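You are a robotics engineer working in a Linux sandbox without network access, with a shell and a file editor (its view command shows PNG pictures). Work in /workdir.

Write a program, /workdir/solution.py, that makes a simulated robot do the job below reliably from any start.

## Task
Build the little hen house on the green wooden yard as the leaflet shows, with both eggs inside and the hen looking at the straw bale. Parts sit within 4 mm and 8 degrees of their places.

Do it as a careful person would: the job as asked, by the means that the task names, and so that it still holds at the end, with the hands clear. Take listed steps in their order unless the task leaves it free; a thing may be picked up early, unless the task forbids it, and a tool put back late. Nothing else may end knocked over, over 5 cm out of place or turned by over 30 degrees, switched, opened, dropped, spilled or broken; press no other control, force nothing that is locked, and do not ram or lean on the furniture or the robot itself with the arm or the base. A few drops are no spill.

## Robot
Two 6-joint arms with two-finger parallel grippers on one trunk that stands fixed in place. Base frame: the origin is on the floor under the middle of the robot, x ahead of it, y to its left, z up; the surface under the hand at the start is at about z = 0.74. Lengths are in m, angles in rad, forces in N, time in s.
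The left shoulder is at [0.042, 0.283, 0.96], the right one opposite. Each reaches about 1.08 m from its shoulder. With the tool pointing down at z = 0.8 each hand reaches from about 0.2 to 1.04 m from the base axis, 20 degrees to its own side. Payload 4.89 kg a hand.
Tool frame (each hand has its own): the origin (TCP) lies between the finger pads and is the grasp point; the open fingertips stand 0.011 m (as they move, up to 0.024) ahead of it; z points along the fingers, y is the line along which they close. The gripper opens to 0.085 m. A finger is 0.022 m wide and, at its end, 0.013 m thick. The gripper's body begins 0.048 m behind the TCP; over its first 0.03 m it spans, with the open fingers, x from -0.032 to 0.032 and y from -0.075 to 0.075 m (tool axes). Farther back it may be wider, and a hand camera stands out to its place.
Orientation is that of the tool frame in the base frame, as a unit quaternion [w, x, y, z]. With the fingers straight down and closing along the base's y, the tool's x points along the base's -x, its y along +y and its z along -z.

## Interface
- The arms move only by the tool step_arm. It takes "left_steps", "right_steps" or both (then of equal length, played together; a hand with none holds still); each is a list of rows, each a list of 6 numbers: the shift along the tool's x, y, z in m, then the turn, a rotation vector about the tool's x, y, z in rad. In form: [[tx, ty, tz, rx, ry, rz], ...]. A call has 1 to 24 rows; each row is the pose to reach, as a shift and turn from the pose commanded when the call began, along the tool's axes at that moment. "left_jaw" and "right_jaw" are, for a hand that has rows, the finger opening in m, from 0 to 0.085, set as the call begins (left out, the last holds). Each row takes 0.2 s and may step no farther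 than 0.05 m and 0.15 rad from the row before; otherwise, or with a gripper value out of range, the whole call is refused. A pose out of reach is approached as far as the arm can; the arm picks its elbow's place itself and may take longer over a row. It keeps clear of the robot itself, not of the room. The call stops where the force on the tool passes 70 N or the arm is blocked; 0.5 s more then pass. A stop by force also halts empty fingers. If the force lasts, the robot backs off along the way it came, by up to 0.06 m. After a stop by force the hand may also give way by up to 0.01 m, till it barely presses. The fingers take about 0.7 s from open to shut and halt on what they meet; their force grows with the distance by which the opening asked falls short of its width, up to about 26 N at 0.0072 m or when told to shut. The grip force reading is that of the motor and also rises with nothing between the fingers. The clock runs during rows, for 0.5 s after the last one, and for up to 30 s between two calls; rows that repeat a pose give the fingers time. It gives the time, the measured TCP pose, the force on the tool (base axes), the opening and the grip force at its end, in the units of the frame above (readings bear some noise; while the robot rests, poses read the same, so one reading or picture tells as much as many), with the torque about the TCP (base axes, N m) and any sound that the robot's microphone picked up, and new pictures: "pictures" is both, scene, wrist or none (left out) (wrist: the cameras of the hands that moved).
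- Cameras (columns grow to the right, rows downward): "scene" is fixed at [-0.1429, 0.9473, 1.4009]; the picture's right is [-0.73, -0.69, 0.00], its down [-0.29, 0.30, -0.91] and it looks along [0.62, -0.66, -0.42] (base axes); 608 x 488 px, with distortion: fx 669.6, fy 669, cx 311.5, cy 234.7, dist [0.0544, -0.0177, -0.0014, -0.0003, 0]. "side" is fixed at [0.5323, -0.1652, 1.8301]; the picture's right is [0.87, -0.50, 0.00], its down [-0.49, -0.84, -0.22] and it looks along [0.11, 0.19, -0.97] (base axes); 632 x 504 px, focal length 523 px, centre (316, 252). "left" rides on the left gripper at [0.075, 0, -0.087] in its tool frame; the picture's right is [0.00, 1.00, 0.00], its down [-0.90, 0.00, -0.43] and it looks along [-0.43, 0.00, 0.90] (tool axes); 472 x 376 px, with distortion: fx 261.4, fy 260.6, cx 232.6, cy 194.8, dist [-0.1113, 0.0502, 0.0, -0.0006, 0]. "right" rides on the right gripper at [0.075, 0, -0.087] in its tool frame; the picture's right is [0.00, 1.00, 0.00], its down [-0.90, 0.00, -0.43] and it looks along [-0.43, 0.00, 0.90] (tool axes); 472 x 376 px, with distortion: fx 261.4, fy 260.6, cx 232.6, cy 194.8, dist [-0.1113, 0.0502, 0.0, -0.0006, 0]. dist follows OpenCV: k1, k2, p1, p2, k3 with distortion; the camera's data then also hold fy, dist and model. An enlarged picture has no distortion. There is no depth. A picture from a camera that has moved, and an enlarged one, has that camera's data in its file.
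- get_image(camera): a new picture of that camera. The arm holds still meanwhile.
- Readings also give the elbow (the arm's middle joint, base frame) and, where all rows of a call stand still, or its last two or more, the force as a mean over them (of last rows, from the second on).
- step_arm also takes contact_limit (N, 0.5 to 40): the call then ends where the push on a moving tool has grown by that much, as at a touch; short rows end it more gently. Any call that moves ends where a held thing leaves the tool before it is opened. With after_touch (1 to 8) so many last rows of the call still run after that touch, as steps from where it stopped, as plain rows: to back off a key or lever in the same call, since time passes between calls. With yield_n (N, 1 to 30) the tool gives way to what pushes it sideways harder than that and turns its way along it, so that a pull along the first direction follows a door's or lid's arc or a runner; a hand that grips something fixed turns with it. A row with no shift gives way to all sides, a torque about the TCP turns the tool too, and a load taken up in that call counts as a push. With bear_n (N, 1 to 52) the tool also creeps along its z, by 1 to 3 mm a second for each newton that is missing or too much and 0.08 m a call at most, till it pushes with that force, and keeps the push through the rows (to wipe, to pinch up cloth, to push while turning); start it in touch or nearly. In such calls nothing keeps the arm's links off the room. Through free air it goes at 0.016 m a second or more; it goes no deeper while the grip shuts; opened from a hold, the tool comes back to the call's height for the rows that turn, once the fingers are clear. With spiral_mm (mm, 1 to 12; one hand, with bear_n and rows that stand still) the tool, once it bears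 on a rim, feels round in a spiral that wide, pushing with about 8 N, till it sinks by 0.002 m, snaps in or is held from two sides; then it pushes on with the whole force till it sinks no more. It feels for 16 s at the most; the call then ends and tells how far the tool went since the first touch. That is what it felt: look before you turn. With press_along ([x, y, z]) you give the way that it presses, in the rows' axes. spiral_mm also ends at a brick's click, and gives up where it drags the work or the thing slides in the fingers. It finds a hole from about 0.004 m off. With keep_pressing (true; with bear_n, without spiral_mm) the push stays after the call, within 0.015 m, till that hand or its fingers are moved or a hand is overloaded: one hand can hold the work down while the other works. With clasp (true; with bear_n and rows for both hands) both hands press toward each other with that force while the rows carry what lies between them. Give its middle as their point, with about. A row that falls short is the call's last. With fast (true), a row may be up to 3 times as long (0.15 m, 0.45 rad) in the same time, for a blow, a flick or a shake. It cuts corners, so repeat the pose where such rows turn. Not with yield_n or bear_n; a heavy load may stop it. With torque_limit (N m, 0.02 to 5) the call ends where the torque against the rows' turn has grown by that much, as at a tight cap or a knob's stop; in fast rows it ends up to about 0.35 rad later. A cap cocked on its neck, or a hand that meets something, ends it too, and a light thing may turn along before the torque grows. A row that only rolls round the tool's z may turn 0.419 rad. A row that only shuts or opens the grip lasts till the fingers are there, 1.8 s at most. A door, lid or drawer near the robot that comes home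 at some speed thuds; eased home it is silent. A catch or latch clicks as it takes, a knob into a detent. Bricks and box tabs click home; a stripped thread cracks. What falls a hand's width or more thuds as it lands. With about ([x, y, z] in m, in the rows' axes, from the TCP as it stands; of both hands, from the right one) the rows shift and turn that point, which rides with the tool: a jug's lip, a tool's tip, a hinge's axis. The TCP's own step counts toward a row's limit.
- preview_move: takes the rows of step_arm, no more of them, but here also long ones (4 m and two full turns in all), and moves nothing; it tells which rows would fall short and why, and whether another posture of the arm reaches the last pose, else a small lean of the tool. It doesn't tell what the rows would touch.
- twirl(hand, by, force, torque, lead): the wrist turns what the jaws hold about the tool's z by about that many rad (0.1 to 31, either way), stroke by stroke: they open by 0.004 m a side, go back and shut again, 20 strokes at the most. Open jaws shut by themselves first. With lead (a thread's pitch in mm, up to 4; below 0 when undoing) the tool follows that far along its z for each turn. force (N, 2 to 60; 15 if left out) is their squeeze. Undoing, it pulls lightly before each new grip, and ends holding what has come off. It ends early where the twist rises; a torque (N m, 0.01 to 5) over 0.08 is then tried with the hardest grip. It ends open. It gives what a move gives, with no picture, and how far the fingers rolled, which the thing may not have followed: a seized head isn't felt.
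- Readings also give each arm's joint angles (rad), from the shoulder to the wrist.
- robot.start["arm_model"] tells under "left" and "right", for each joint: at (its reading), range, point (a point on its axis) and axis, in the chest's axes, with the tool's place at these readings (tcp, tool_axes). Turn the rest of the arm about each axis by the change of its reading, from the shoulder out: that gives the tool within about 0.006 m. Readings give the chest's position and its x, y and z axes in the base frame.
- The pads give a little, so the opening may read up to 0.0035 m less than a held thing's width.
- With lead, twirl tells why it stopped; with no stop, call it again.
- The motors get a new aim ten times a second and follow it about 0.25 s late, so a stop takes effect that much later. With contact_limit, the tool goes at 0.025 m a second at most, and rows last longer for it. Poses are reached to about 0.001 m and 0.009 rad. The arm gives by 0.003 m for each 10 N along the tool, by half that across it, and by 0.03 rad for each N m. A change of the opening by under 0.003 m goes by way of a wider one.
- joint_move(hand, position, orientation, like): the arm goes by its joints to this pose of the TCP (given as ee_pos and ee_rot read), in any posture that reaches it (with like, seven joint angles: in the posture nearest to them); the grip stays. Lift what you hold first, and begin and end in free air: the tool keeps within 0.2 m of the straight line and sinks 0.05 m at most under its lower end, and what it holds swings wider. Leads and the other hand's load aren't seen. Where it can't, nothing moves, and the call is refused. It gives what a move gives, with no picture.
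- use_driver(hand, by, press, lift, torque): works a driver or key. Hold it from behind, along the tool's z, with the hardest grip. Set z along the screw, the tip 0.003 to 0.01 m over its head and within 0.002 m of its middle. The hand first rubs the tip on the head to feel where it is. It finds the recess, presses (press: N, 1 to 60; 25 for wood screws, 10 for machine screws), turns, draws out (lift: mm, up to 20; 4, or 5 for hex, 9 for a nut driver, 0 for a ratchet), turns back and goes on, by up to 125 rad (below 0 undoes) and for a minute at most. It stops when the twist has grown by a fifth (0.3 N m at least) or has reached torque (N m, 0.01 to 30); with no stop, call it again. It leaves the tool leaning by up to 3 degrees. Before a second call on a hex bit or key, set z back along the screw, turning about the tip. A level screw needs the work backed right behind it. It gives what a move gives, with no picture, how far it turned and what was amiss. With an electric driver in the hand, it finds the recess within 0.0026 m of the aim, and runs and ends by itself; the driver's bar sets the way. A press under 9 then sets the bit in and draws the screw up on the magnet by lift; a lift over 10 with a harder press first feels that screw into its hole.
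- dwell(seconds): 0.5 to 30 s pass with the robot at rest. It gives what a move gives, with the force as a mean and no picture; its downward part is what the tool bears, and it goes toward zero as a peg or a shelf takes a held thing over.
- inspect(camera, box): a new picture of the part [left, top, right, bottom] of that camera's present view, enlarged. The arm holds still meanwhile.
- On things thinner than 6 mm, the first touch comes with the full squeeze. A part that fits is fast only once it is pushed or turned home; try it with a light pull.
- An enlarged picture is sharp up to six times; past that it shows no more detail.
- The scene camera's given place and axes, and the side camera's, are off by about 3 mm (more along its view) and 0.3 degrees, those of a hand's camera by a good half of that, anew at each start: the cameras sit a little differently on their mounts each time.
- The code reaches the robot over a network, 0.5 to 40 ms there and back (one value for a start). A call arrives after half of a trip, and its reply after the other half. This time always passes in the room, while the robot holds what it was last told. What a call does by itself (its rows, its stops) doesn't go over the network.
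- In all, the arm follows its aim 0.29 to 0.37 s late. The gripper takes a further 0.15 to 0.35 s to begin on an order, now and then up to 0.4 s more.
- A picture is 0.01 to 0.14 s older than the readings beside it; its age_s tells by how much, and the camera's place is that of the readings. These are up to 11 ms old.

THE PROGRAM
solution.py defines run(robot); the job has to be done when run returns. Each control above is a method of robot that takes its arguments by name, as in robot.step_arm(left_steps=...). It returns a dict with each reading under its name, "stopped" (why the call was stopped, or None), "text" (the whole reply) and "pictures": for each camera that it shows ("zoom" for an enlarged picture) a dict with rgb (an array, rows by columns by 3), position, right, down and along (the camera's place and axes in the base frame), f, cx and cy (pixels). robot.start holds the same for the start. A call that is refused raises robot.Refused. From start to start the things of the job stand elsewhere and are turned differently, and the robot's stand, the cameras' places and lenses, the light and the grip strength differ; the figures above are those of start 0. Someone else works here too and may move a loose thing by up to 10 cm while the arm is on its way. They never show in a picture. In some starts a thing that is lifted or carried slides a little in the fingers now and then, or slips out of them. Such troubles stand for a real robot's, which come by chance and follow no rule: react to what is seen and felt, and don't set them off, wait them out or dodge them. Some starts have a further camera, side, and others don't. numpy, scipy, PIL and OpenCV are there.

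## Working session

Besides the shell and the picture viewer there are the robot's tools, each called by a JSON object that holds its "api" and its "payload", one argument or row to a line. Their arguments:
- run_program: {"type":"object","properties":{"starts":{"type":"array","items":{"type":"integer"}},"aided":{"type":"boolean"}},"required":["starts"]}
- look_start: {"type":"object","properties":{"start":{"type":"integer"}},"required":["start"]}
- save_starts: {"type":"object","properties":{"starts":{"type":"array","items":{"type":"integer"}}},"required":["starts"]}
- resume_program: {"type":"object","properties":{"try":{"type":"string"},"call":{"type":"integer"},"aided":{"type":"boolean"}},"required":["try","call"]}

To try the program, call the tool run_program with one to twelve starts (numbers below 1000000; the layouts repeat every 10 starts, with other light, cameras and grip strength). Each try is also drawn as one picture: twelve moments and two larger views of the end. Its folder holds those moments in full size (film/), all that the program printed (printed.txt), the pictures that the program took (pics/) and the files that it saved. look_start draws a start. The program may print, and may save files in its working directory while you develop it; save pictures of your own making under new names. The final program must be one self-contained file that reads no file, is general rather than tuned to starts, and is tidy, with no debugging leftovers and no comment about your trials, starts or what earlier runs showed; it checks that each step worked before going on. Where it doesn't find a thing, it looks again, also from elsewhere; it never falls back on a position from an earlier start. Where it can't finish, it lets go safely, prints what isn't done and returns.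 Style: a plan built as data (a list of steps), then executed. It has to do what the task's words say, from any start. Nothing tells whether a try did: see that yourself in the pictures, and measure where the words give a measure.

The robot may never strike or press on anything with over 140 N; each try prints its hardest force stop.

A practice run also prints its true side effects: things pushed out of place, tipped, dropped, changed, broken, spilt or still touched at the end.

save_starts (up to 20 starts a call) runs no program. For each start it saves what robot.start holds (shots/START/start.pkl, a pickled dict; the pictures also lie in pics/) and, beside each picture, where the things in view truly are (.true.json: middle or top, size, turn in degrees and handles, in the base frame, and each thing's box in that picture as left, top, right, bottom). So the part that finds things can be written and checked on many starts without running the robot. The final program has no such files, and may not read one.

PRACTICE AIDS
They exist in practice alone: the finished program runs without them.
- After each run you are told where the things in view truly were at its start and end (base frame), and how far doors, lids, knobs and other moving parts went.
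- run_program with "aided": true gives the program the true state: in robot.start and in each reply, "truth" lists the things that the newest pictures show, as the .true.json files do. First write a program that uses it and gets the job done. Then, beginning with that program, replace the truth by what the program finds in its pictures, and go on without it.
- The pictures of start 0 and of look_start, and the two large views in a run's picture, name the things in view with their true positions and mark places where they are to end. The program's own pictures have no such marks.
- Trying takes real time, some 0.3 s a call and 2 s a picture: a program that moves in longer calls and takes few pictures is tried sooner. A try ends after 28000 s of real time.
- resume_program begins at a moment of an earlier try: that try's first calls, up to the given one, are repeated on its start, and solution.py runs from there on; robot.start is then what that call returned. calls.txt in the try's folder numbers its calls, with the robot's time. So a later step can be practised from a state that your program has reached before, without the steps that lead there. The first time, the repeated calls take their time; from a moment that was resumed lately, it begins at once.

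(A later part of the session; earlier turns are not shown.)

```bash
cd /workdir && cat src/30_vision.py
```

```text
# ---------------------------------------------------------------- pictures

# Typical tints of each colour: (red - green, yellow - blue) as shares of the brightness.
TINTS = {GREEN: [(-0.13, 0.12), (-0.25, 0.2)], BLUE: [(-0.11, -0.14)], GREY: [(0.005, -0.015)],
         WOOD: [(0.03, 0.09), (0.08, 0.125), (0.095, 0.155)], PINK: [(0.14, 0.01), (0.19, 0.025)],
         YELLOW: [(0.02, 0.25), (0.085, 0.26), (0.11, 0.33)], ORANGE: [(0.165, 0.17), (0.18, 0.23), (0.25, 0.28), (0.36, 0.19)]}


def shade_table():
    """For each colour and tint number, how likely the tint is to be that colour. The last number stands for darkness."""
    tints = np.array(list(itertools.product(np.linspace(-0.4, 0.6, 100), repeat=2)))
    apart = np.array([norm(tints[:, None] - TINTS[colour]).min(1) for colour in range(ANY)])
    weight = np.exp((apart.min(0) - apart) / 0.012)
    table = np.c_[weight / weight.sum(0), np.full(ANY, 0.45)]
    return np.vstack([table, np.ones(table.shape[1])]).astype(np.float32)


SHADES = shade_table()
YARD_PAINT = np.array([0.675, 1.0, 0.54])
PALE_WOOD = 0.183   # the two shares of a tint add up to less than this on the kit's wood, and to more on the table's
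DICE = np.random.default_rng(0)


def tint_numbers(rgb):
    red, green, blue = np.moveaxis(rgb, -1, 0)
    total = red + green + blue + 0.03
    a, b = (np.clip((v / total + 0.4) * 99 + 0.5, 0, 99).astype(np.int16) for v in (red - green, (red + green) / 2 - blue))
    return np.where(total < 0.3, 10000, 100 * a + b)


class View:
    """An undistorted picture, where it was taken from (the axes are right, down and along) and the hands at the time."""

    def __init__(self, picture, matrix, camera, hands=(), gains=1.0):
        self.pose, self.camera, self.hands = matrix, camera, list(hands)
        self.f, self.middle = picture['f'], np.array([picture['cx'], picture['cy']]) - 0.5
        self.rgb = np.asarray(picture['rgb'] * (gains / 255), np.float32)
        self.size = np.array(self.rgb.shape[1::-1])
        if picture.get('dist') is not None:
            lens, plain = (np.array([[self.f, 0, self.middle[0]], [0, fy, self.middle[1]], [0, 0, 1]])
                           for fy in (picture['fy'], self.f))
            self.rgb = cv2.undistort(self.rgb, lens, np.array(picture['dist']), None, plain)
        self.rgb = cv2.GaussianBlur(self.rgb, (0, 0), 0.8)

    @property
    def eye(self):
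        return self.pose[:3, 3]

    def scale(self, point):
        """Pixels per metre at a point."""
        return self.f / norm(point - self.eye)

    def project(self, points):
        local = (np.asarray(points) - self.eye) @ self.pose[:3, :3]
        return self.f * local[..., :2] / np.maximum(local[..., 2:], 1e-3) + self.middle

    def rays(self, pixels):
        flat = (np.asarray(pixels) - self.middle) / self.f
        return unit(np.concatenate([flat, np.ones_like(flat[..., :1])], -1)) @ self.pose[:3, :3].T

    def holds(self, pixels, border=0):
        return np.all((pixels >= border) & (pixels <= self.size - 1 - border), axis=-1)

    def sample(self, image, pixels):
        return cv2.remap(image, pixels.astype(np.float32), None, cv2.INTER_LINEAR, borderMode=cv2.BORDER_REPLICATE)

    def lookup(self, image, pixels):
        column, row = np.moveaxis(np.clip(pixels + 0.5, 0, self.size - 1).astype(int), -1, 0)
        return image[row, column]

    def depths(self, things):
        """How far off the given things and the hands are at each pixel."""
        coarse = np.dstack(np.meshgrid(*[np.arange(1.5, length, 4) for length in self.size]))
        depth = cast(things + self.hands, self.eye, self.rays(coarse.reshape(-1, 2)))[0].reshape(coarse.shape[:2])
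        return cv2.resize(np.minimum(depth, 9).astype(np.float32), tuple(self.size), interpolation=cv2.INTER_NEAREST)

    def covered(self, things):
        """The pixels on or next to the given things and the hands."""
        return cv2.dilate((self.depths(things) < 9).astype(np.uint8), np.ones((9, 9))) > 0


def white_balance(views):
    """The gains for red, green and blue under which the yard's paint shows its true colour in some views of it."""
    paint = np.vstack([view.rgb[SHADES[GREEN, tint_numbers(view.rgb)] > 0.9] for view in views])
    return YARD_PAINT / np.median(paint / paint[:, 1:2], axis=0)


def views_of(thing, views):
    return [view for view in views if view.holds(view.project(thing.centre), -0.5 * thing.shape.radius * view.scale(thing.centre))]


# ---------------------------------------------------------------- fitting outlines to pictures

def outline(thing, view, scene, count):
    """Points on a thing's visible edges, their normals in the picture, the colours on either side, and their spacing."""
    eye = apply(inverse(thing.pose), view.eye)
    segments = []
    for solid in thing.shape.solids:
        one, other = (solid.normals @ eye + solid.offsets > 0)[solid.sides.T]
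        sharp = np.einsum('ij,ij->i', *solid.normals[solid.sides.T]) < 0.85
        segments += [solid.edges[(one != other) | (one & sharp)]] + [hole.edges for hole in solid.holes]
    segments = apply(thing.pose, np.concatenate(segments))
    ends = view.project(segments)
    lengths = np.minimum(norm(ends[:, 1] - ends[:, 0]), 2000) + 1e-9
    total = np.cumsum(np.r_[lengths, 0])
    step = max(4.0, total[-1] / count)
    marks = np.arange(step / 2, total[-1], step)
    which = np.searchsorted(total, marks)
    share = ((total[which] - marks) / lengths[which])[:, None]
    points = segments[which, 0] * share + segments[which, 1] * (1 - share)
    normals = unit(ends[which, 1] - ends[which, 0]) @ np.array([[0.0, 1.0], [-1.0, 0.0]])
    inside = view.holds(view.project(points), 6)
    points, normals = points[inside], normals[inside]
    pixels, reach = view.project(points), norm(points - view.eye)
    rays = view.rays(np.vstack([pixels - 1.5 * normals, pixels + 1.5 * normals]))
    seen = cast([thing] + [other for other in scene if other is not thing] + view.hands, view.eye, rays)
    depth, owner, colour, facing = (a.reshape(2, len(points), *a.shape[1:]) for a in seen)
    behind, leeway = np.minimum(depth, 9) - reach, 2 * MM + 8 * reach / view.f
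    own = (owner == 0) & (np.abs(behind) < leeway)
    hits = rays.reshape(facing.shape) * np.minimum(depth, 9)[..., None]
    stepped = np.abs(((hits[0] - hits[1]) * facing).sum(2)).max(0) > 1.5 * MM
    differs = (colour[0] != colour[1]) | ((facing[0] * facing[1]).sum(1) < 0.85) | stepped
    keep = own.any(0) & (behind.min(0) > -leeway) & differs
    return points[keep], normals[keep], colour[:, keep], step


class Edges:
    """How well the picture matches each outline point of a thing, at each offset along the point's normal."""

    def __init__(self, thing, view, scene, search, count=700):
        self.thing, self.view, self.scale = thing, view, view.scale(thing.centre)
        self.points, self.normals, colours, self.spacing = outline(thing, view, scene, count)
        self.local = apply(inverse(view.pose), self.points)
        self.reach = int(np.clip(search * self.scale, 3, 70)) + 4
        self.offsets = np.arange(-self.reach, self.reach + 1)
        self.usable = len(self.points) >= 8
        if not self.usable:
            return
        along = self.normals[:, None, ::-1] * (1, -1)
        pixels = view.project(self.points)[:, None] + self.normals[:, None] * self.offsets[:, None]
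        strip = sum(view.sample(view.rgb, pixels + along * k) for k in (-1.5, 0, 1.5)) / 3
        self.slope = norm(np.gradient(strip, axis=1)) / (strip.mean(2) + 0.25)
        peak = (self.slope >= np.roll(self.slope, 1, 1)) & (self.slope > np.roll(self.slope, -1, 1))
        peak[:, :3] = peak[:, -3:] = False
        self.match = peak * view.holds(pixels) * self.slope ** 2 / (self.slope ** 2 + 0.035 ** 2)
        tints = tint_numbers(strip)
        for here, across, aside in ((colours[0], colours[1], 3), (colours[1], colours[0], -3)):
            beside = np.roll(tints, aside, 1)
            telling = (here == ANY) & ~np.isin(across, (GREY, WOOD, ANY))
            agreement = SHADES[here[:, None], beside] - 0.6 * telling[:, None] * SHADES[across[:, None], beside]
            self.match *= np.minimum(0.25 + 1.2 * agreement, 1)

    def motion(self, frame):
        """Pixels along each normal for a twist of the points, given in a frame."""
        flat = self.local[:, :2] / self.local[:, 2:]
        gradient = np.c_[self.normals, -(self.normals * flat).sum(1)] * self.view.f / self.local[:, 2:]
        gradient = gradient @ self.view.pose[:3, :3].T @ frame[:3, :3]
        return np.c_[gradient, np.cross(apply(inverse(frame), self.points), gradient)]

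    def nearest(self, expected, spread):
        """The offset of the likeliest edge near the expected one, and how far it is to be trusted."""
        likely = self.match / (1 + ((self.offsets - expected[:, None]) / spread) ** 2) ** 2
        rows, best = np.arange(len(likely)), np.clip(likely.argmax(1), 1, 2 * self.reach - 1)
        left, top, right = (self.slope[rows, best + k] for k in (-1, 0, 1))
        fine = np.clip(0.5 * (right - left) / np.maximum(2 * top - left - right, 1e-6), -0.5, 0.5)
        return self.offsets[best] + fine, likely[rows, best]

    def support(self, offsets, spread):
        """The summed match for each row of offsets, where an edge counts within about a spread of pixels."""
        width = max(spread, 1.0)
        blurred = self.match @ np.exp(-0.5 * ((self.offsets[:, None] - self.offsets) / width) ** 2)
        columns = np.clip(offsets + self.reach + 0.5, 0, 2 * self.reach).astype(int)
        return np.minimum(blurred, 1)[np.arange(len(self.points)), columns].sum(1)


@dataclass(eq=False)
class Unknown:
    """A pose to be found. It may differ from its first value by about `slack` along the axes of `frame`."""
    frame: np.ndarray
    slack: np.ndarray
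    things: list = ()
    views: list = ()
    twist: np.ndarray = field(default_factory=lambda: np.zeros(6))

    def advance(self, step):
        self.twist = self.twist + step
        change = pose(step[:3], from_rotvec(step[3:]))
        for thing in self.things:
            thing.pose = squared(self.frame @ change @ inverse(self.frame) @ thing.pose)
        for view in self.views:
            view.pose = view.pose @ change

    def motion(self, edges):
        if edges.thing in self.things:
            return edges.motion(self.frame)
        return -edges.motion(edges.view.pose) if edges.view in self.views else None


def slack(shifts, turns):
    """Likely errors, from mm and degrees."""
    return np.r_[np.broadcast_to(shifts, 3) * MM, np.broadcast_to(turns, 3) * DEG]


def edges_of(things, views, scene, search, count=700):
    every = (Edges(thing, view, scene, search, count) for thing in things for view in views_of(thing, views))
    return [edges for edges in every if edges.usable]


def fit(things, views, scene, unknowns, searches):
    """Adjusts the unknowns till the things' outlines lie on the pictures' edges; searches are in mm."""
    stiffness = np.concatenate([1 / unknown.slack ** 2 for unknown in unknowns])
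    for search in searches:
        blocks = []
        for edges in edges_of(things, views, scene, 2 * search * MM):
            motions = {k: motion for k, unknown in enumerate(unknowns) if (motion := unknown.motion(edges)) is not None}
            blocks.append((edges, [6 * k + i for k in motions for i in range(6)], np.hstack(list(motions.values()))))
        step, so_far = np.zeros(len(stiffness)), np.concatenate([unknown.twist for unknown in unknowns])
        for spread in search * MM * np.geomspace(1, 0.4, 6):
            normal, right = np.diag(stiffness), -stiffness * so_far
            for edges, columns, motion in blocks:
                width = max(spread * edges.scale, 1.0)
                offset, weight = edges.nearest(motion @ step[columns], width)
                weighted = motion.T * (weight / (1 + len(weight) / 60) / (0.3 + 0.25 * width ** 2))
                normal[np.ix_(columns, columns)] += weighted @ motion
                right[columns] += weighted @ offset
            step = np.linalg.solve(normal, right)
        for k, unknown in enumerate(unknowns):
            unknown.advance(step[6 * k:6 * k + 6])


def align(thing, views, scene, unknown):
    """Tries many twists within the unknown's slack, and takes the one under which most outline points meet edges."""
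    span = unknown.slack[:3].max() + unknown.slack[3:].max() * thing.shape.radius * 0.6
    strips = [(edges, edges.motion(unknown.frame)) for edges in edges_of([thing], views, scene, 2.5 * span, 250)]
    count = sum(len(edges.points) for edges, _ in strips) + 1
    twists = np.zeros((1, 6))
    for size in (1, 0.5, 0.25, 0.12):
        twists = np.vstack([twists, twists[DICE.integers(len(twists), size=700)] + DICE.normal(size=(700, 6)) * unknown.slack * size])
        score = sum(edges.support(twists @ motion.T, 0.3 * size * span * edges.scale) for edges, motion in strips) / count
        twists = twists[np.argsort(0.006 * norm(twists / unknown.slack) ** 2 - score)[:25]]
    unknown.advance(twists[0])


@dataclass
class Likeness:
    """share: from 0 to 1, how well the pictures bear a pose out; weight: the mm of outline for it, less those against."""
    share: float
    weight: float

    @property
    def refutes(self):
        return self.share < 0.2 and self.weight < -15


def likeness(thing, views, scene):
    strips = edges_of([thing], views, scene, 2 * MM, 400)
    found = [edges.nearest(np.zeros(len(edges.points)), max(2.0, 0.8 * MM * edges.scale))[1] for edges in strips]
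    if not found:
        return Likeness(0.0, 0.0)
    lengths = np.concatenate([np.full(len(edges.points), edges.spacing / edges.scale / MM) for edges in strips])
    colours, agreement = [], []
    for edges in strips:
        corners = np.clip(edges.view.project(thing.corners), 0, edges.view.size - 1)
        pixels = DICE.uniform(corners.min(0), corners.max(0), (500, 2))
        others = [other for other in scene if other is not thing] + edges.view.hands
        _, owner, colour, _ = cast([thing] + others, edges.view.eye, edges.view.rays(pixels))
        counted = (owner == 0) & (colour != ANY)
        main = SHADES[thing.shape.colour, tint_numbers(edges.view.lookup(edges.view.rgb, pixels))]
        colours += list(colour[counted])
        agreement += list(np.where(colour == thing.shape.colour, main, 1 - main)[counted])
    colours, agreement, found = np.array(colours), np.array(agreement), np.concatenate(found)
    filled = min([(agreement[colours == c].sum() + 5) / ((colours == c).sum() + 5) / (0.85 if c == thing.shape.colour else 0.5)
                  for c in set(colours)] + [1])
    return Likeness(filled * found.sum() / (len(found) + 10), (filled * found - 0.35) @ lengths)


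def measure(thing, views, scene, leeway, axes=np.eye(3)):
    """Corrects a thing's pose from pictures, by about the leeway along the axes at most, and tells how well it then fits."""
    unknown = Unknown(pose(thing.centre, axes), leeway, [thing])
    align(thing, views, scene, unknown)
    fit([thing], views, scene, [unknown], (1.5, 0.7))
    return likeness(thing, views, scene)


# ---------------------------------------------------------------- searching pictures

def flat_guesses(shape, views, scene, centre, extent, yaws):
    """Likely poses of a thing that stands level, from the rim of its face at the height of `centre`."""
    cell, body = 2.5 * MM, shape.solids[0]
    level = 0.0 if shape is LEAFLET else body.high[2]
    grid = centre + np.dstack(np.meshgrid(*[np.arange(-half, half, cell) for half in extent], [0]))
    ways = ring(1, sides=16)
    total, seen = np.zeros((16, *grid.shape[:2]), np.float32), np.full(grid.shape[:2], 0.3, np.float32)
    for view in views:
        pixels = view.project(grid)
        clear = view.holds(pixels, 4) & (view.lookup(view.depths(scene), pixels) > norm(grid - view.eye) - 0.01)
        clear = cv2.erode(clear.astype(np.uint8), np.ones((5, 5)))
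        flat = view.sample(cv2.GaussianBlur(view.rgb, (0, 0), 0.3 * cell * view.f / (view.eye[2] - centre[2])), pixels)
        down, right, _ = np.gradient(flat) / (flat.mean(2, keepdims=True) + 0.25)
        slopes = np.array([norm(right * x + down * y) for x, y in ways[:8]])
        slopes = np.maximum(slopes - np.roll(slopes, 4, 0), 0)
        shade = SHADES[shape.colour, tint_numbers(flat)]
        for k, step in enumerate((2 * ways[:, ::-1]).round().astype(int)):
            inner, outer = np.roll(shade, step, (0, 1)), np.roll(shade, -step, (0, 1))
            total[k] += clear * slopes[k % 8] / (slopes[k % 8] + 0.1) * inner * (1 - outer * (shape.colour != WOOD))
        seen += clear
    evidence = [cv2.GaussianBlur(layer / seen, (0, 0), 0.9) for layer in total]
    rim = []
    for piece in (body, *body.holes):
        for a, b in piece.edges[np.all(np.abs(piece.edges[..., 2] - level) < 1e-6, axis=1)]:
            outward = unit(np.cross(b - a, Z))
            outward *= np.sign(outward @ (a - piece.centre)) * (1 if piece is body else -1)
            count = int(norm(b - a) / (12 * MM))
            rim += [(a + (b - a) * (k + 0.5) / count, outward) for k in range(count)]
    points, normals = np.array(rim).transpose(1, 0, 2)
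    border = int(norm(points).max() / cell) + 2
    evidence, (height, width), peaks = np.pad(evidence, ((0, 0), (border, border), (border, border))), seen.shape, []
    for yaw in yaws:
        steps = (apply(turn(Z, yaw), points) / cell).round().astype(int) + border
        layers = ((heading(normals.T) + yaw) / 22.5).round().astype(int) % 16
        score = sum(evidence[k, y:y + height, x:x + width] for k, (x, y, _) in zip(layers, steps))
        for _ in range(3):
            row, column = np.unravel_index(score.argmax(), score.shape)
            peaks.append((-score[row, column], pose(grid[row, column] - level * Z) @ turn(Z, yaw)))
            cv2.circle(score, (int(column), int(row)), 12, 0, -1)
    return distinct([matrix for _, matrix in sorted(peaks, key=lambda peak: peak[0])], 25 * MM, 15, 4)


def distinct(poses, distance, degrees, count, twins=(np.eye(4),)):
    """The first few of the poses that differ from each other."""
    kept, copies = [], np.zeros((0, 4, 4))
    for matrix in poses:
        cosines = (np.einsum('kij,ij->k', copies[:, :3, :3], matrix[:3, :3]) - 1) / 2
        if not np.any((norm(copies[:, :3, 3] - matrix[:3, 3]) < distance) & (cosines > np.cos(degrees * DEG))):
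            kept.append(matrix)
            copies = np.vstack([copies, matrix @ np.array(twins)])
            if len(kept) == count:
                break
    return kept


class Blots:
    """The patches of a colour in a view that the known things, and the grey floor beyond them, don't account for."""

    def __init__(self, view, colour, scene):
        self.view, self.depth = view, view.depths(scene)
        alike = [thing for thing in scene if any(solid.colour == colour for solid in thing.shape.solids)]
        holders = [thing for thing in alike if thing.shape in SEATS]
        known, on_holder = view.covered([thing for thing in alike if thing not in holders]), view.covered(holders)
        if (on_holder & ~known).any():
            brightness = view.rgb.sum(2)
            known |= on_holder & (brightness < 1.35 * np.median(brightness[on_holder & ~known]))
        if colour == GREY:
            known |= ~cv2.erode((self.depth < 9).astype(np.uint8), np.ones((9, 9))).astype(bool)
        coloured = SHADES[colour, tint_numbers(view.rgb)] > 0.5
        if colour == WOOD:
            smooth = cv2.GaussianBlur(view.rgb, (0, 0), 2)
            coloured &= smooth @ (1.5, -0.5, -1) < PALE_WOOD * smooth.sum(2)
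            coloured = cv2.morphologyEx(coloured.astype(np.uint8), cv2.MORPH_OPEN, np.ones((7, 7))) > 0
        self.mask, self.unsure = coloured & ~known, coloured & known
        self.distance = cv2.distanceTransform((~self.mask).astype(np.uint8), cv2.DIST_L2, 3)

    def misfit(self, points, tolerance):
        """From 0 where a point falls on a patch to 1 where it is well off; 0.5 where the view can't tell."""
        pixels, reach = self.view.project(points), norm(points - self.view.eye)
        hidden = ~self.view.holds(pixels) | (self.view.lookup(self.depth, pixels) < reach - 5 * MM)
        off = np.minimum(self.view.lookup(self.distance, pixels) * reach / self.view.f / tolerance, 1)
        return np.where(hidden | self.view.lookup(self.unsure, pixels), np.minimum(off, 0.5), off)

    def patch(self, points):
        """The pixels of the patches that most of the points fall on."""
        labels = cv2.connectedComponents(self.mask.astype(np.uint8))[1]
        pixels = self.view.project(points)
        counts = np.bincount(self.view.lookup(labels, pixels) * self.view.holds(pixels))
        return np.argwhere(np.isin(labels, 1 + np.flatnonzero(counts[1:] > 0.08 * len(points))))[:, ::-1]


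def spread_out(points, count):
    """Some of the points, as far from each other as may be."""
    chosen, apart = [], norm(points - points.mean(0))
    for _ in range(min(count, len(points))):
        chosen.append(points[apart.argmax()])
        apart = np.minimum(apart, norm(points - chosen[-1])) if len(chosen) > 1 else norm(points - chosen[-1])
    return np.array(chosen)


def colour_spots(part, blots, centre, extent):
    """Clouds of points around `centre`, which is at the table's height, where the views agree on the part's colour."""
    points = []
    for blot in blots:
        pixels = np.argwhere(blot.mask)[:, ::-1]
        if len(pixels):
            rays = blot.view.rays(pixels[DICE.integers(len(pixels), size=min(len(pixels), 4000))])
            heights = centre[2] + np.minimum(DICE.exponential(0.04, len(rays)), 0.2)
            points += list(blot.view.eye + rays * ((heights - blot.view.eye[2]) / np.minimum(rays[:, 2], -0.05))[:, None])
    points = np.reshape(points, (-1, 3))
    points = points[np.all(np.abs(points - centre)[:, :2] < extent, axis=1)]
    misfits = np.array([blot.misfit(points, 3 * MM) for blot in blots])
    seen = (misfits < 0.5).sum(0)
    points = points[((misfits == 1).sum(0) <= 0.25 * seen) & (seen >= 2)]
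    spots = []
    while len(points) >= 10 and len(spots) < 5:
        near = norm(points - points[DICE.integers(len(points), size=40), None]) < 1.2 * part.radius
        spots.append(points[near[near.sum(1).argmax()]])
        points = points[norm(points - spots[-1].mean(0)) > 1.3 * part.radius]
    return [spot for spot in spots if len(spot) >= 10]


def resting_turns(part, count):
    """Rotations of a part: half of them lay it on a face of its hull, the others are any at all."""
    hull = ConvexHull(part.corners)
    sides = part.corners[hull.simplices]
    areas = norm(np.cross(sides[:, 1] - sides[:, 0], sides[:, 2] - sides[:, 0]))
    downs = hull.equations[DICE.choice(len(areas), count // 2, p=areas / areas.sum()), :3] + DICE.normal(size=(count // 2, 3)) * 0.03
    lying = from_rotvec(np.outer(DICE.uniform(-np.pi, np.pi, len(downs)), Z)) @ from_rotvec(swing(unit(downs), -Z))
    return np.concatenate([lying, Rotation.random(count // 2, random_state=DICE).as_matrix()])


def colour_guesses(part, blots, spot, floor):
    """Likely poses of a part, lying in any way, that cover a spot of its colour and no more."""
    probes = spread_out(np.vstack([Shape(solid).wire for solid in part.solids if solid.colour == part.colour]), 40) - part.centre
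    ways, hull = ring(1, sides=12), part.corners[ConvexHull(part.corners).vertices] - part.centre
    patches = sorted([(blot, blot.patch(spot)) for blot in blots], key=lambda pair: -len(pair[1]))[:4]
    patches = [(blot, (pixels @ ways.T).max(0)) for blot, pixels in patches if len(pixels)]
    turns = resting_turns(part, 3000)
    centres = spot.mean(0) + DICE.normal(size=(len(turns), 3)) * 0.15 * part.radius
    centres[::2, 2] = floor + 4 * MM - (turns[::2, 2] @ hull.T).min(1)
    for size in (1, 0.7, 0.5, 0.35, 0.25, 0.15, 0.1, 0.0):
        points = centres[:, None] + probes @ turns.transpose(0, 2, 1)
        tolerance = 2 * MM + (0.1 + 0.4 * size) * part.radius
        height = centres[:, 2] + (turns[:, 2] @ hull.T).min(1) - floor
        cost = 20 * np.maximum(-height, 0) + np.maximum(height - 0.01, 0)
        for blot, reach in patches:
            uncovered = (reach - (blot.view.project(points) @ ways.T).max(1)) / blot.view.scale(spot.mean(0))
            cost += (blot.misfit(points, tolerance).mean(1) + 0.5 * np.clip(uncovered / tolerance, 0, 1).mean(1)) / len(patches)
        best = [pose(centres[k], turns[k]) for k in np.argsort(cost)[:500]]
        best = np.array(distinct(best, 0.4 * part.radius, 30, 25, [pose(rotation=twin[:3, :3]) for twin in part.twins]))
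        parents = np.r_[np.arange(len(best)), (DICE.uniform(size=1200) ** 1.5 * len(best)).astype(int)]
        twists = DICE.normal(size=(len(parents), 6)) * size * np.repeat([0.12 * part.radius, 0.2], 3)
        twists[:len(best)] = 0
        centres, turns = best[parents, :3, 3] + twists[:, :3], from_rotvec(twists[:, 3:]) @ best[parents, :3, :3]
    return [matrix @ shift(*-part.centre) for matrix in best[:6]]


def rated(things, views, scene, leeway, axes=np.eye(3)):
    """The things, each corrected from the pictures, with their likenesses; the best borne out comes first."""
    return sorted([(thing, measure(thing, views, scene, leeway, axes)) for thing in things], key=lambda pair: -pair[1].weight)


def level_candidates(shape, views, scene, centre, extent, yaws):
    """Where a thing that stands level may be, with the face that has its rim at the height of `centre`."""
    leeway = slack(3, 2) if isinstance(shape, Part) else slack((3, 3, 2), (0.01, 0.01, 1.5))
    guesses = flat_guesses(shape, views, scene, centre, extent, yaws)
    return rated([Thing(shape, guess) for guess in guesses], views, scene, leeway)


def loose_candidates(part, views, scene, centre, extent):
    """Where a loose part may be, around a `centre` at the table's height."""
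    if part.colour == WOOD:
        lying = level_candidates(part, views, scene, centre + 16 * MM * Z, extent, np.arange(-90, 90, 3))
        if lying[0][1].share > 0.5:
            return lying
    blots = [Blots(view, part.colour, scene) for view in views]
    guesses = [guess for spot in colour_spots(part, blots, centre, extent)[:3]
               for guess in colour_guesses(part, blots, spot, centre[2])]
    return rated([Thing(part, guess) for guess in guesses], views, scene, slack(1 + 0.04 * part.radius / MM, 7))


def seated_parts(holder, views, scene, stock):
    """Which parts of a stock stand in a holder's slots. They hide each other, so each slot is judged again with the others filled."""
    seats = [Thing(part, holder.pose @ seat) for part, seats in SEATS[holder.shape].items() for seat in seats]
    slots = distinct([shift(*seat.pose[:2, 3]) for seat in seats], 20 * MM, 1, len(seats))
    options = [[seat for seat in seats if norm((seat.pose - slot)[:2, 3]) < 20 * MM] for slot in slots]
    ratings = [[] for _ in slots]
    for index in 2 * list(range(len(slots))):
        others = scene + [rating[0][0] for k, rating in enumerate(ratings) if rating and k != index]
        every = rated(options[index], views, others, slack((1.2, 1.2, 0.6), 1.4))
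        options[index] = [thing for thing, seen in every if seen.share > 0.03][:5]
        ratings[index] = [(thing, seen.weight + 1) for thing, seen in every if seen.share > 0.35]
    best = [[next((pair for pair in rating if pair[0].shape is part), (None, 0)) for part in stock] for rating in ratings]
    chosen = linear_sum_assignment(np.array([[weight for _, weight in row] for row in best]), maximize=True)
    return [best[slot][index][0] for slot, index in zip(*chosen) if best[slot][index][0]]
```

```bash
cd /workdir && cat src/40_robot.py
```

```text
# ---------------------------------------------------------------- the robot

DOWN = turn(Y, 180)
MOUNT = shift(0.075, 0, -0.087) @ turn(Y, -25.45) @ turn(Z, 90)
OPEN = 0.085
SKYLINE = 0.87  # nothing that lies or stands loose on the table is higher than this
PADDING = 7     # mm that the bulk of a hand keeps off things, over and above what its fingers keep
LINK = 0.07     # no link of an arm reaches farther than this from its skeleton


class Trouble(Exception):
    """A step went wrong in a way that looking again may mend."""


class Chain:
    """The kinematics of a six-joint arm in its elbow-up posture."""

    def __init__(self, model, chest, sign):
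        points, across = np.array(model['point']) + chest, np.array(model['axis'][1])
        self.sign, self.base, self.limits = sign, points[0], np.delete(model['range'], 2, axis=0)
        inboard = (self.base - points) @ across
        flat = points + inboard[:, None] * across
        self.upper, self.fore = norm(flat[3] - flat[1]), norm(flat[4] - flat[3])
        self.offset, self.wrist = inboard[5], norm((flat[6] - flat[5])[:2])
        self.hand = points[5, 2] - model['tcp'][2] - chest[2]

    def angles(self, tools):
        """The joint angles that come nearest to a tool pose, or to each of many."""
        x, y, z, position = np.moveaxis(tools[..., :3, :], (-1, -2), (0, 1))
        reach = (position.T - self.hand * z.T - self.base).T
        bearing = np.arctan2(reach[1], reach[0]) + np.arcsin(np.clip(self.offset / np.hypot(reach[0], reach[1]), -1, 1))

        def outward(vector):
            return vector[0] * np.cos(bearing) + vector[1] * np.sin(bearing)

        pitch = np.arctan2(outward(z), -z[2])
        out, up = outward(reach) - self.wrist * np.cos(pitch), reach[2] - self.wrist * np.sin(pitch)
        elbow = np.arccos(np.clip((out ** 2 + up ** 2 - self.upper ** 2 - self.fore ** 2) / (2 * self.upper * self.fore), -1, 1))
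        shoulder = np.arctan2(out, up) - np.arctan2(self.fore * np.sin(elbow), self.upper + self.fore * np.cos(elbow))
        tilt = np.arccos(np.clip(self.sign * (z[0] * np.sin(bearing) - z[1] * np.cos(bearing)), -1, 1))
        roll = np.arctan2(*(outward(axis) * np.cos(pitch) + axis[2] * np.sin(pitch) for axis in (y, -x)))
        return np.stack([-self.sign * bearing, shoulder, elbow, shoulder + elbow + pitch, tilt, -self.sign * roll], -1)

    def allows(self, angles, ease=1.0):
        """Whether the joints stay off their ends and the arm isn't stretched or folded, with an ease from 0 to 1."""
        inside = np.all(np.abs(angles - self.limits.mean(1)) < np.ptp(self.limits, axis=1) / 2 - 0.04 - 0.11 * ease, axis=-1)
        elbow, tilt = angles[..., 2], angles[..., 4]
        return inside & (elbow > 0.15 + 0.2 * ease) & (elbow < 2.5) & (np.abs(np.cos(tilt)) < 0.95 - 0.03 * ease)

    def forward(self, angles):
        """The tool's pose and the arm's skeleton at some joint angles."""
        bearing, shoulder, elbow, roll = -self.sign * angles[0], angles[1], angles[1] + angles[2], -self.sign * angles[5]
        outward, across = np.array([np.cos(bearing), np.sin(bearing), 0]), np.array([-np.sin(bearing), np.cos(bearing), 0])
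        joint = self.base + self.upper * (np.sin(shoulder) * outward + np.cos(shoulder) * Z)
        end = joint + self.fore * (np.sin(elbow) * outward + np.cos(elbow) * Z)
        axis, inboard = np.cos(angles[3] - elbow) * outward + np.sin(angles[3] - elbow) * Z, -self.offset * across
        z = np.sin(angles[4]) * np.cross(across, axis) - self.sign * np.cos(angles[4]) * across
        x = -np.cos(roll) * axis - np.sin(roll) * np.cross(z, axis)
        centre = end + inboard + self.wrist * axis
        skeleton = [self.base + inboard, joint + inboard, joint, end, end + inboard, centre, centre + 0.06 * z]
        return pose(centre + self.hand * z, np.c_[x, np.cross(z, x), z]), np.array(skeleton)


class Posture:
    """The space that an arm takes up, with its hand and what that holds."""

    def __init__(self, chain, angles, opening, held=None):
        self.tool, skeleton = chain.forward(angles)
        self.balls = np.vstack([np.linspace(a, b, count, endpoint=False)
                                for a, b, count in zip(skeleton, skeleton[1:], (8, 2, 8, 3, 2, 2))] + [skeleton[-1]])
        self.load = [Thing(held.shape, self.tool @ held.pose)] if held else []
        self.opening, self.things = opening, [hand_at(self.tool, opening, PADDING)] + self.load

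    @property
    def hand(self):
        return hand_at(self.tool, self.opening)

    @property
    def lowest(self):
        return min(thing.corners[:, 2].min() for thing in self.things)

    def room(self, scene, limit):
        """The room between all this and some things, up to a limit."""
        for thing in self.things:
            limit = gap(thing, scene, limit)
        return link_room(self.balls[:17], self.things, link_room(self.balls, scene, limit))

    def arm_room(self, other, limit):
        """The room between the links of this arm and all of another one, and the other way round."""
        limit = min(limit, norm(self.balls[:, None] - other.balls).min() - 2 * LINK)
        return link_room(self.balls, other.things, link_room(other.balls, self.things, limit))


def link_room(balls, things, limit):
    for thing in things:
        if limit > 0 and norm(balls - thing.centre).min() < thing.shape.radius + LINK + limit:
            limit = thing.shape.clearance(apply(inverse(thing.pose), balls), limit + LINK) - LINK
    return limit


class Arm:
    """One arm: its readings, its plain moves and its camera. `held` is the part in its fingers, in the tool frame."""

    def __init__(self, body, side, sign):
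        self.body, self.side, self.sign = body, side, sign
        self.chain = Chain(body.reply['arm_model'][side], np.array(body.reply['chest position']), sign)
        self.aim, self.jaw, self.held, self.mount, self.gains = self.tool, OPEN, None, MOUNT, np.ones(3)

    @property
    def other(self):
        return next(arm for arm in self.body.arms if arm is not self)

    @property
    def tool(self):
        reply = self.body.reply
        return pose(reply[f'{self.side}_ee_pos'], Rotation.from_quat(np.roll(reply[f'{self.side}_ee_rot'], -1)).as_matrix())

    @property
    def width(self):
        return self.body.reply[f'{self.side}_width']

    @property
    def now(self):
        return Posture(self.chain, self.chain.angles(self.tool), self.width, self.held)

    def posture(self, tool, opening, held=None, ease=1.0):
        """The arm at a tool pose; None where that is out of reach."""
        angles = self.chain.angles(tool)
        return Posture(self.chain, angles, opening, held) if self.chain.allows(angles, ease) else None

    def follow(self, poses, jaw=None, rest=0, **options):
        """Goes through tool poses, and tells whether the arm stopped before the last one.

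        Rows count from the commanded pose, which can't be read; `aim` keeps track of it and is drawn toward the readings."""
        poses = list(poses) + [poses[-1]] * rest
        for first in range(0, len(poses), 24):
            steps = [inverse(self.aim) @ matrix for matrix in poses[first:first + 24]]
            rows = {f'{self.side}_steps': [np.r_[step[:3, 3], to_rotvec(step[:3, :3])].tolist() for step in steps]}
            if jaw is not None and first == 0:
                self.jaw = rows[f'{self.side}_jaw'] = float(np.clip(jaw, 0, OPEN))
            try:
                self.body.reply = reply = self.body.robot.step_arm(**rows, **options)
            except self.body.robot.Refused as refusal:
                raise Trouble(f'a move was refused: {refusal}') from refusal
            astray = reply['stopped'] or 'bear_n' in options or 'out of reach' in reply['text']
            self.aim = self.tool if astray else squared(self.aim @ steps[-1])
            if reply['stopped']:
                return True
        self.aim = nudged(self.aim, difference(self.tool, self.aim) / 3)
        return False

    def slide(self, goal, pace=0.02, **options):
        """Goes straight to a pose, by a pace a row, and tells whether the arm stopped before it."""
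        twist = difference(goal, self.aim)
        rows = int(max(norm(twist[:3]) / pace, norm(twist[3:]) / 0.1)) + 1
        return self.follow([nudged(self.aim, twist * (k + 1) / rows) for k in range(rows)], **options)

    def settle(self, goal, tolerance, point=np.zeros(3)):
        """Corrects the aim till a point of the tool frame reads within a tolerance of where it is at the goal."""
        there = shift(*point)
        for _ in range(8):
            twist = difference(goal @ there, self.tool @ there)
            twist[3:] *= norm(twist[3:]) > 0.008
            if norm(twist[:3]) < tolerance and not twist[3:].any():
                return
            if self.slide(nudged(self.aim @ there, 0.75 * twist) @ inverse(there), rest=1):
                raise Trouble(f'the {self.side} arm was stopped')

    def set_jaw(self, opening):
        self.follow([self.aim], jaw=opening, rest=1)

    def check_hold(self):
        if self.width < 1.5 * MM or 'left the' in (self.body.reply['stopped'] or ''):
            raise Trouble(f'the {self.held.shape.name} slipped out of the fingers')

    def get_clear(self, scene):
        """Draws the hand off things that it stands close to: up if it holds a part, else back along the fingers or up."""
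        for _ in range(6):
            goals = [shift(z=0.025) @ self.aim] + [self.aim @ shift(z=-0.025)] * (not self.held)
            options = [posture for goal in goals if (posture := self.posture(goal, self.width, self.held, ease=0))]
            if self.now.room(scene, 0.01) > 2 * MM or not options:
                return
            self.slide(max(options[::-1], key=lambda posture: max(posture.room(scene, 0.02), 0)).tool, pace=0.005, contact_limit=15)

    def view(self, points=None):
        """A picture from the hand's camera, enlarged to show some points if they are given."""
        if points is None:
            picture = self.body.robot.get_image(camera=self.side)['pictures'][self.side]
        else:
            picture = self.body.robot.inspect(camera=self.side, box=self.box_around(points))['pictures']['zoom']
        axes = np.c_[picture['right'], picture['down'], picture['along']]
        tool = squared(pose(self.tool[:3, 3], axes @ MOUNT[:3, :3].T))
        return View(picture, tool @ self.mount, self.side, [hand_at(arm.tool, arm.width) for arm in self.body.arms], self.gains)

    def box_around(self, points):
        lens = self.body.lenses[self.side]
        local, size = apply(inverse(self.tool @ self.mount), points), np.array(lens['rgb'].shape[1::-1])
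        flat = np.clip(local[:, :2] / np.maximum(local[:, 2:], 0.01), -1, 1)
        k1, k2 = lens.get('dist', (0, 0))[:2]
        square = (flat ** 2).sum(1, keepdims=True)
        pixels = np.clip(lens['f'] * flat * (1 + k1 * square + k2 * square ** 2) + (lens['cx'], lens['cy']), 0, size)
        half = size / 2 * np.clip(((np.ptp(pixels, axis=0) + 24) / size).max(), 1 / 6, 1)
        middle = np.clip((pixels.min(0) + pixels.max(0)) / 2, half, size - half)
        return np.r_[middle - half, middle + half].round().astype(int).tolist()


class Body:
    """The whole robot and its latest readings."""

    def __init__(self, robot):
        self.robot, self.reply, self.lenses = robot, robot.start, robot.start['pictures']
        self.arms = [Arm(self, 'left', 1), Arm(self, 'right', -1)]


# ---------------------------------------------------------------- ways through the air

def reachable(arm, tool):
    """The pose, drawn toward the arm's base as far as it takes to reach it."""
    inward = unit((arm.chain.base - tool[:3, 3]) * (1, 1, 0))
    poses = (shift(*inward * distance) @ tool for distance in np.arange(0, 0.3, 0.01))
    return next((matrix for matrix in poses if arm.chain.allows(arm.chain.angles(matrix))), tool)


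def straight_rows(chain, poses):
    """Joint angles in short steps along straight lines through some poses, with a rest at each."""
    rows = []
    for start, end in zip(poses, poses[1:]):
        twist = difference(end, start)
        shares = np.linspace(0, 1, int(max(norm(twist[:3]) / 0.02, norm(twist[3:]) / 0.1)) + 2)[1:]
        if norm(twist) > 1e-4:
            rows += [chain.angles(nudged(start, twist * share)) for share in (*shares, 1)]
    return rows


def joint_rows(chain, poses):
    """Joint angles in short, even steps through some poses, with a rest at each."""
    rows = []
    for start, end in zip(poses, poses[1:]):
        one, other = chain.angles(start), chain.angles(end)
        tools = [chain.forward(angles)[0] for angles in np.linspace(one, other, 13)]
        steps = np.array([difference(a, b) for a, b in zip(tools, tools[1:])])
        count = int(12 * max(norm(steps[:, :3]).max() / 0.04, norm(steps[:, 3:]).max() / 0.13)) + 1
        rows += [*np.linspace(one, other, count + 1)[1:], other, other]
    return rows


def way(arm, goal, scene):
    """Postures that take an arm to a goal over the things of the scene and past the other arm; None if none do."""
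    other, chain = arm.other.now, arm.chain
    obstacles = scene + other.things

    def posture(angles):
        return Posture(chain, angles, arm.width if arm.held else max(arm.width, arm.jaw), arm.held)

    def room(there, limit):
        return there.arm_room(other, there.room(obstacles, limit))

    def clear(angles):
        there = posture(angles)
        wanted = min([0.012] + [0.7 * spare + 0.08 * norm(there.tool[:3, 3] - end.tool[:3, 3]) for end, spare in zip(ends, spares)])
        return chain.allows(angles, -0.2) and room(there, wanted) > 0.999 * wanted

    def climb(end, height):
        """Poses from an end of the way up to a height, after a step aside if there is no room straight above."""
        for aside in [(0, 0), *ring(0.04, sides=8), *ring(0.08, sides=8)]:
            beside = shift(*aside) @ end.tool
            poses = [end.tool, beside, reachable(arm, shift(z=max(height - end.lowest, 0)) @ beside)]
            if all(map(clear, straight_rows(chain, poses))):
                return poses
        return None

    def routes():
        if norm(goal[:3, 3] - arm.aim[:3, 3]) < 0.05:
            yield joint_rows(chain, [arm.aim, goal])
        top = max([SKYLINE] + [thing.corners[:, 2].max() for thing in scene if thing.shape is not LEAFLET])
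        for height in sorted({SKYLINE + 0.02, top + 0.02, top + 0.08, top + 0.15}):
            if (up := climb(ends[0], height)) and (down := climb(ends[1], height)):
                for vias in ([], [parking(arm)]) if height > top else ([],):
                    aloft = joint_rows(chain, [up[-1], *vias, down[-1]])
                    yield straight_rows(chain, up) + aloft + straight_rows(chain, down[::-1])

    ends = [posture(chain.angles(tool)) for tool in (arm.aim, goal)]
    spares = [max(room(end, 0.025), 0) for end in ends]
    if not spares[1] or not chain.allows(chain.angles(goal), 0):
        return None
    return next((list(map(posture, rows)) for rows in routes() if all(map(clear, rows))), None)


def parking(arm):
    """Where a hand waits, high up and on its own side."""
    return shift(0.5, 0.4 * arm.sign, 1.12) @ DOWN


def camera_at(eye, yaw, pitch):
    """The tool pose that puts the hand's camera at a place, looking toward yaw and by pitch off straight down."""
    tool = turn(Z, yaw) @ turn(Y, 25.45 - pitch) @ DOWN
    return shift(*eye - (tool @ MOUNT)[:3, 3]) @ tool


def viewpoints(arm, points, scene, eyes, distance):
    """Tool poses for a picture of some points, the best first: unhindered, and unlike the views from the given eyes."""
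    centre, options = (points.min(0) + points.max(0)) / 2, []
    for yaw, pitch, reach in itertools.product(range(-180, 180, 20), (15, 35, 55), distance + np.array([0, 0.06, 0.12])):
        direction = apply(turn(Z, yaw) @ turn(Y, -pitch), -Z)
        eye = centre - reach * direction
        tool = camera_at(eye, yaw, pitch + 10)
        if np.isfinite(cost := strain(arm, tool)) and hand_at(tool, OPEN).corners[:, 2].min() > SKYLINE:
            hidden = np.mean(cast(scene, eye, unit(points - eye))[0] < norm(points - eye) - 3 * MM)
            alike = sum(np.exp(-(angle(direction, unit(centre - other)) / 50) ** 2) for other in eyes)
            options.append((2 * hidden + alike + 2 * reach + 0.01 * cost + 0.001 * turn_between(tool, arm.aim), tool))
    return [tool for _, tool in sorted(options, key=lambda option: option[0])]


def strain(arm, tools):
    """How awkward tool poses are for an arm: leaning, far off, or with the camera turned away; endless if out of reach."""
    lean, outward = angle(tools[..., :3, 2], -Z), (tools[..., :3, 3] - arm.chain.base) * (1, 1, 0)
    cost = 0.3 * lean + 30 * norm(outward) + 2 * (unit(outward) * tools[..., :3, 0]).sum(-1)
    return np.where(arm.chain.allows(arm.chain.angles(tools)) & (lean < 92), cost, np.inf)
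```

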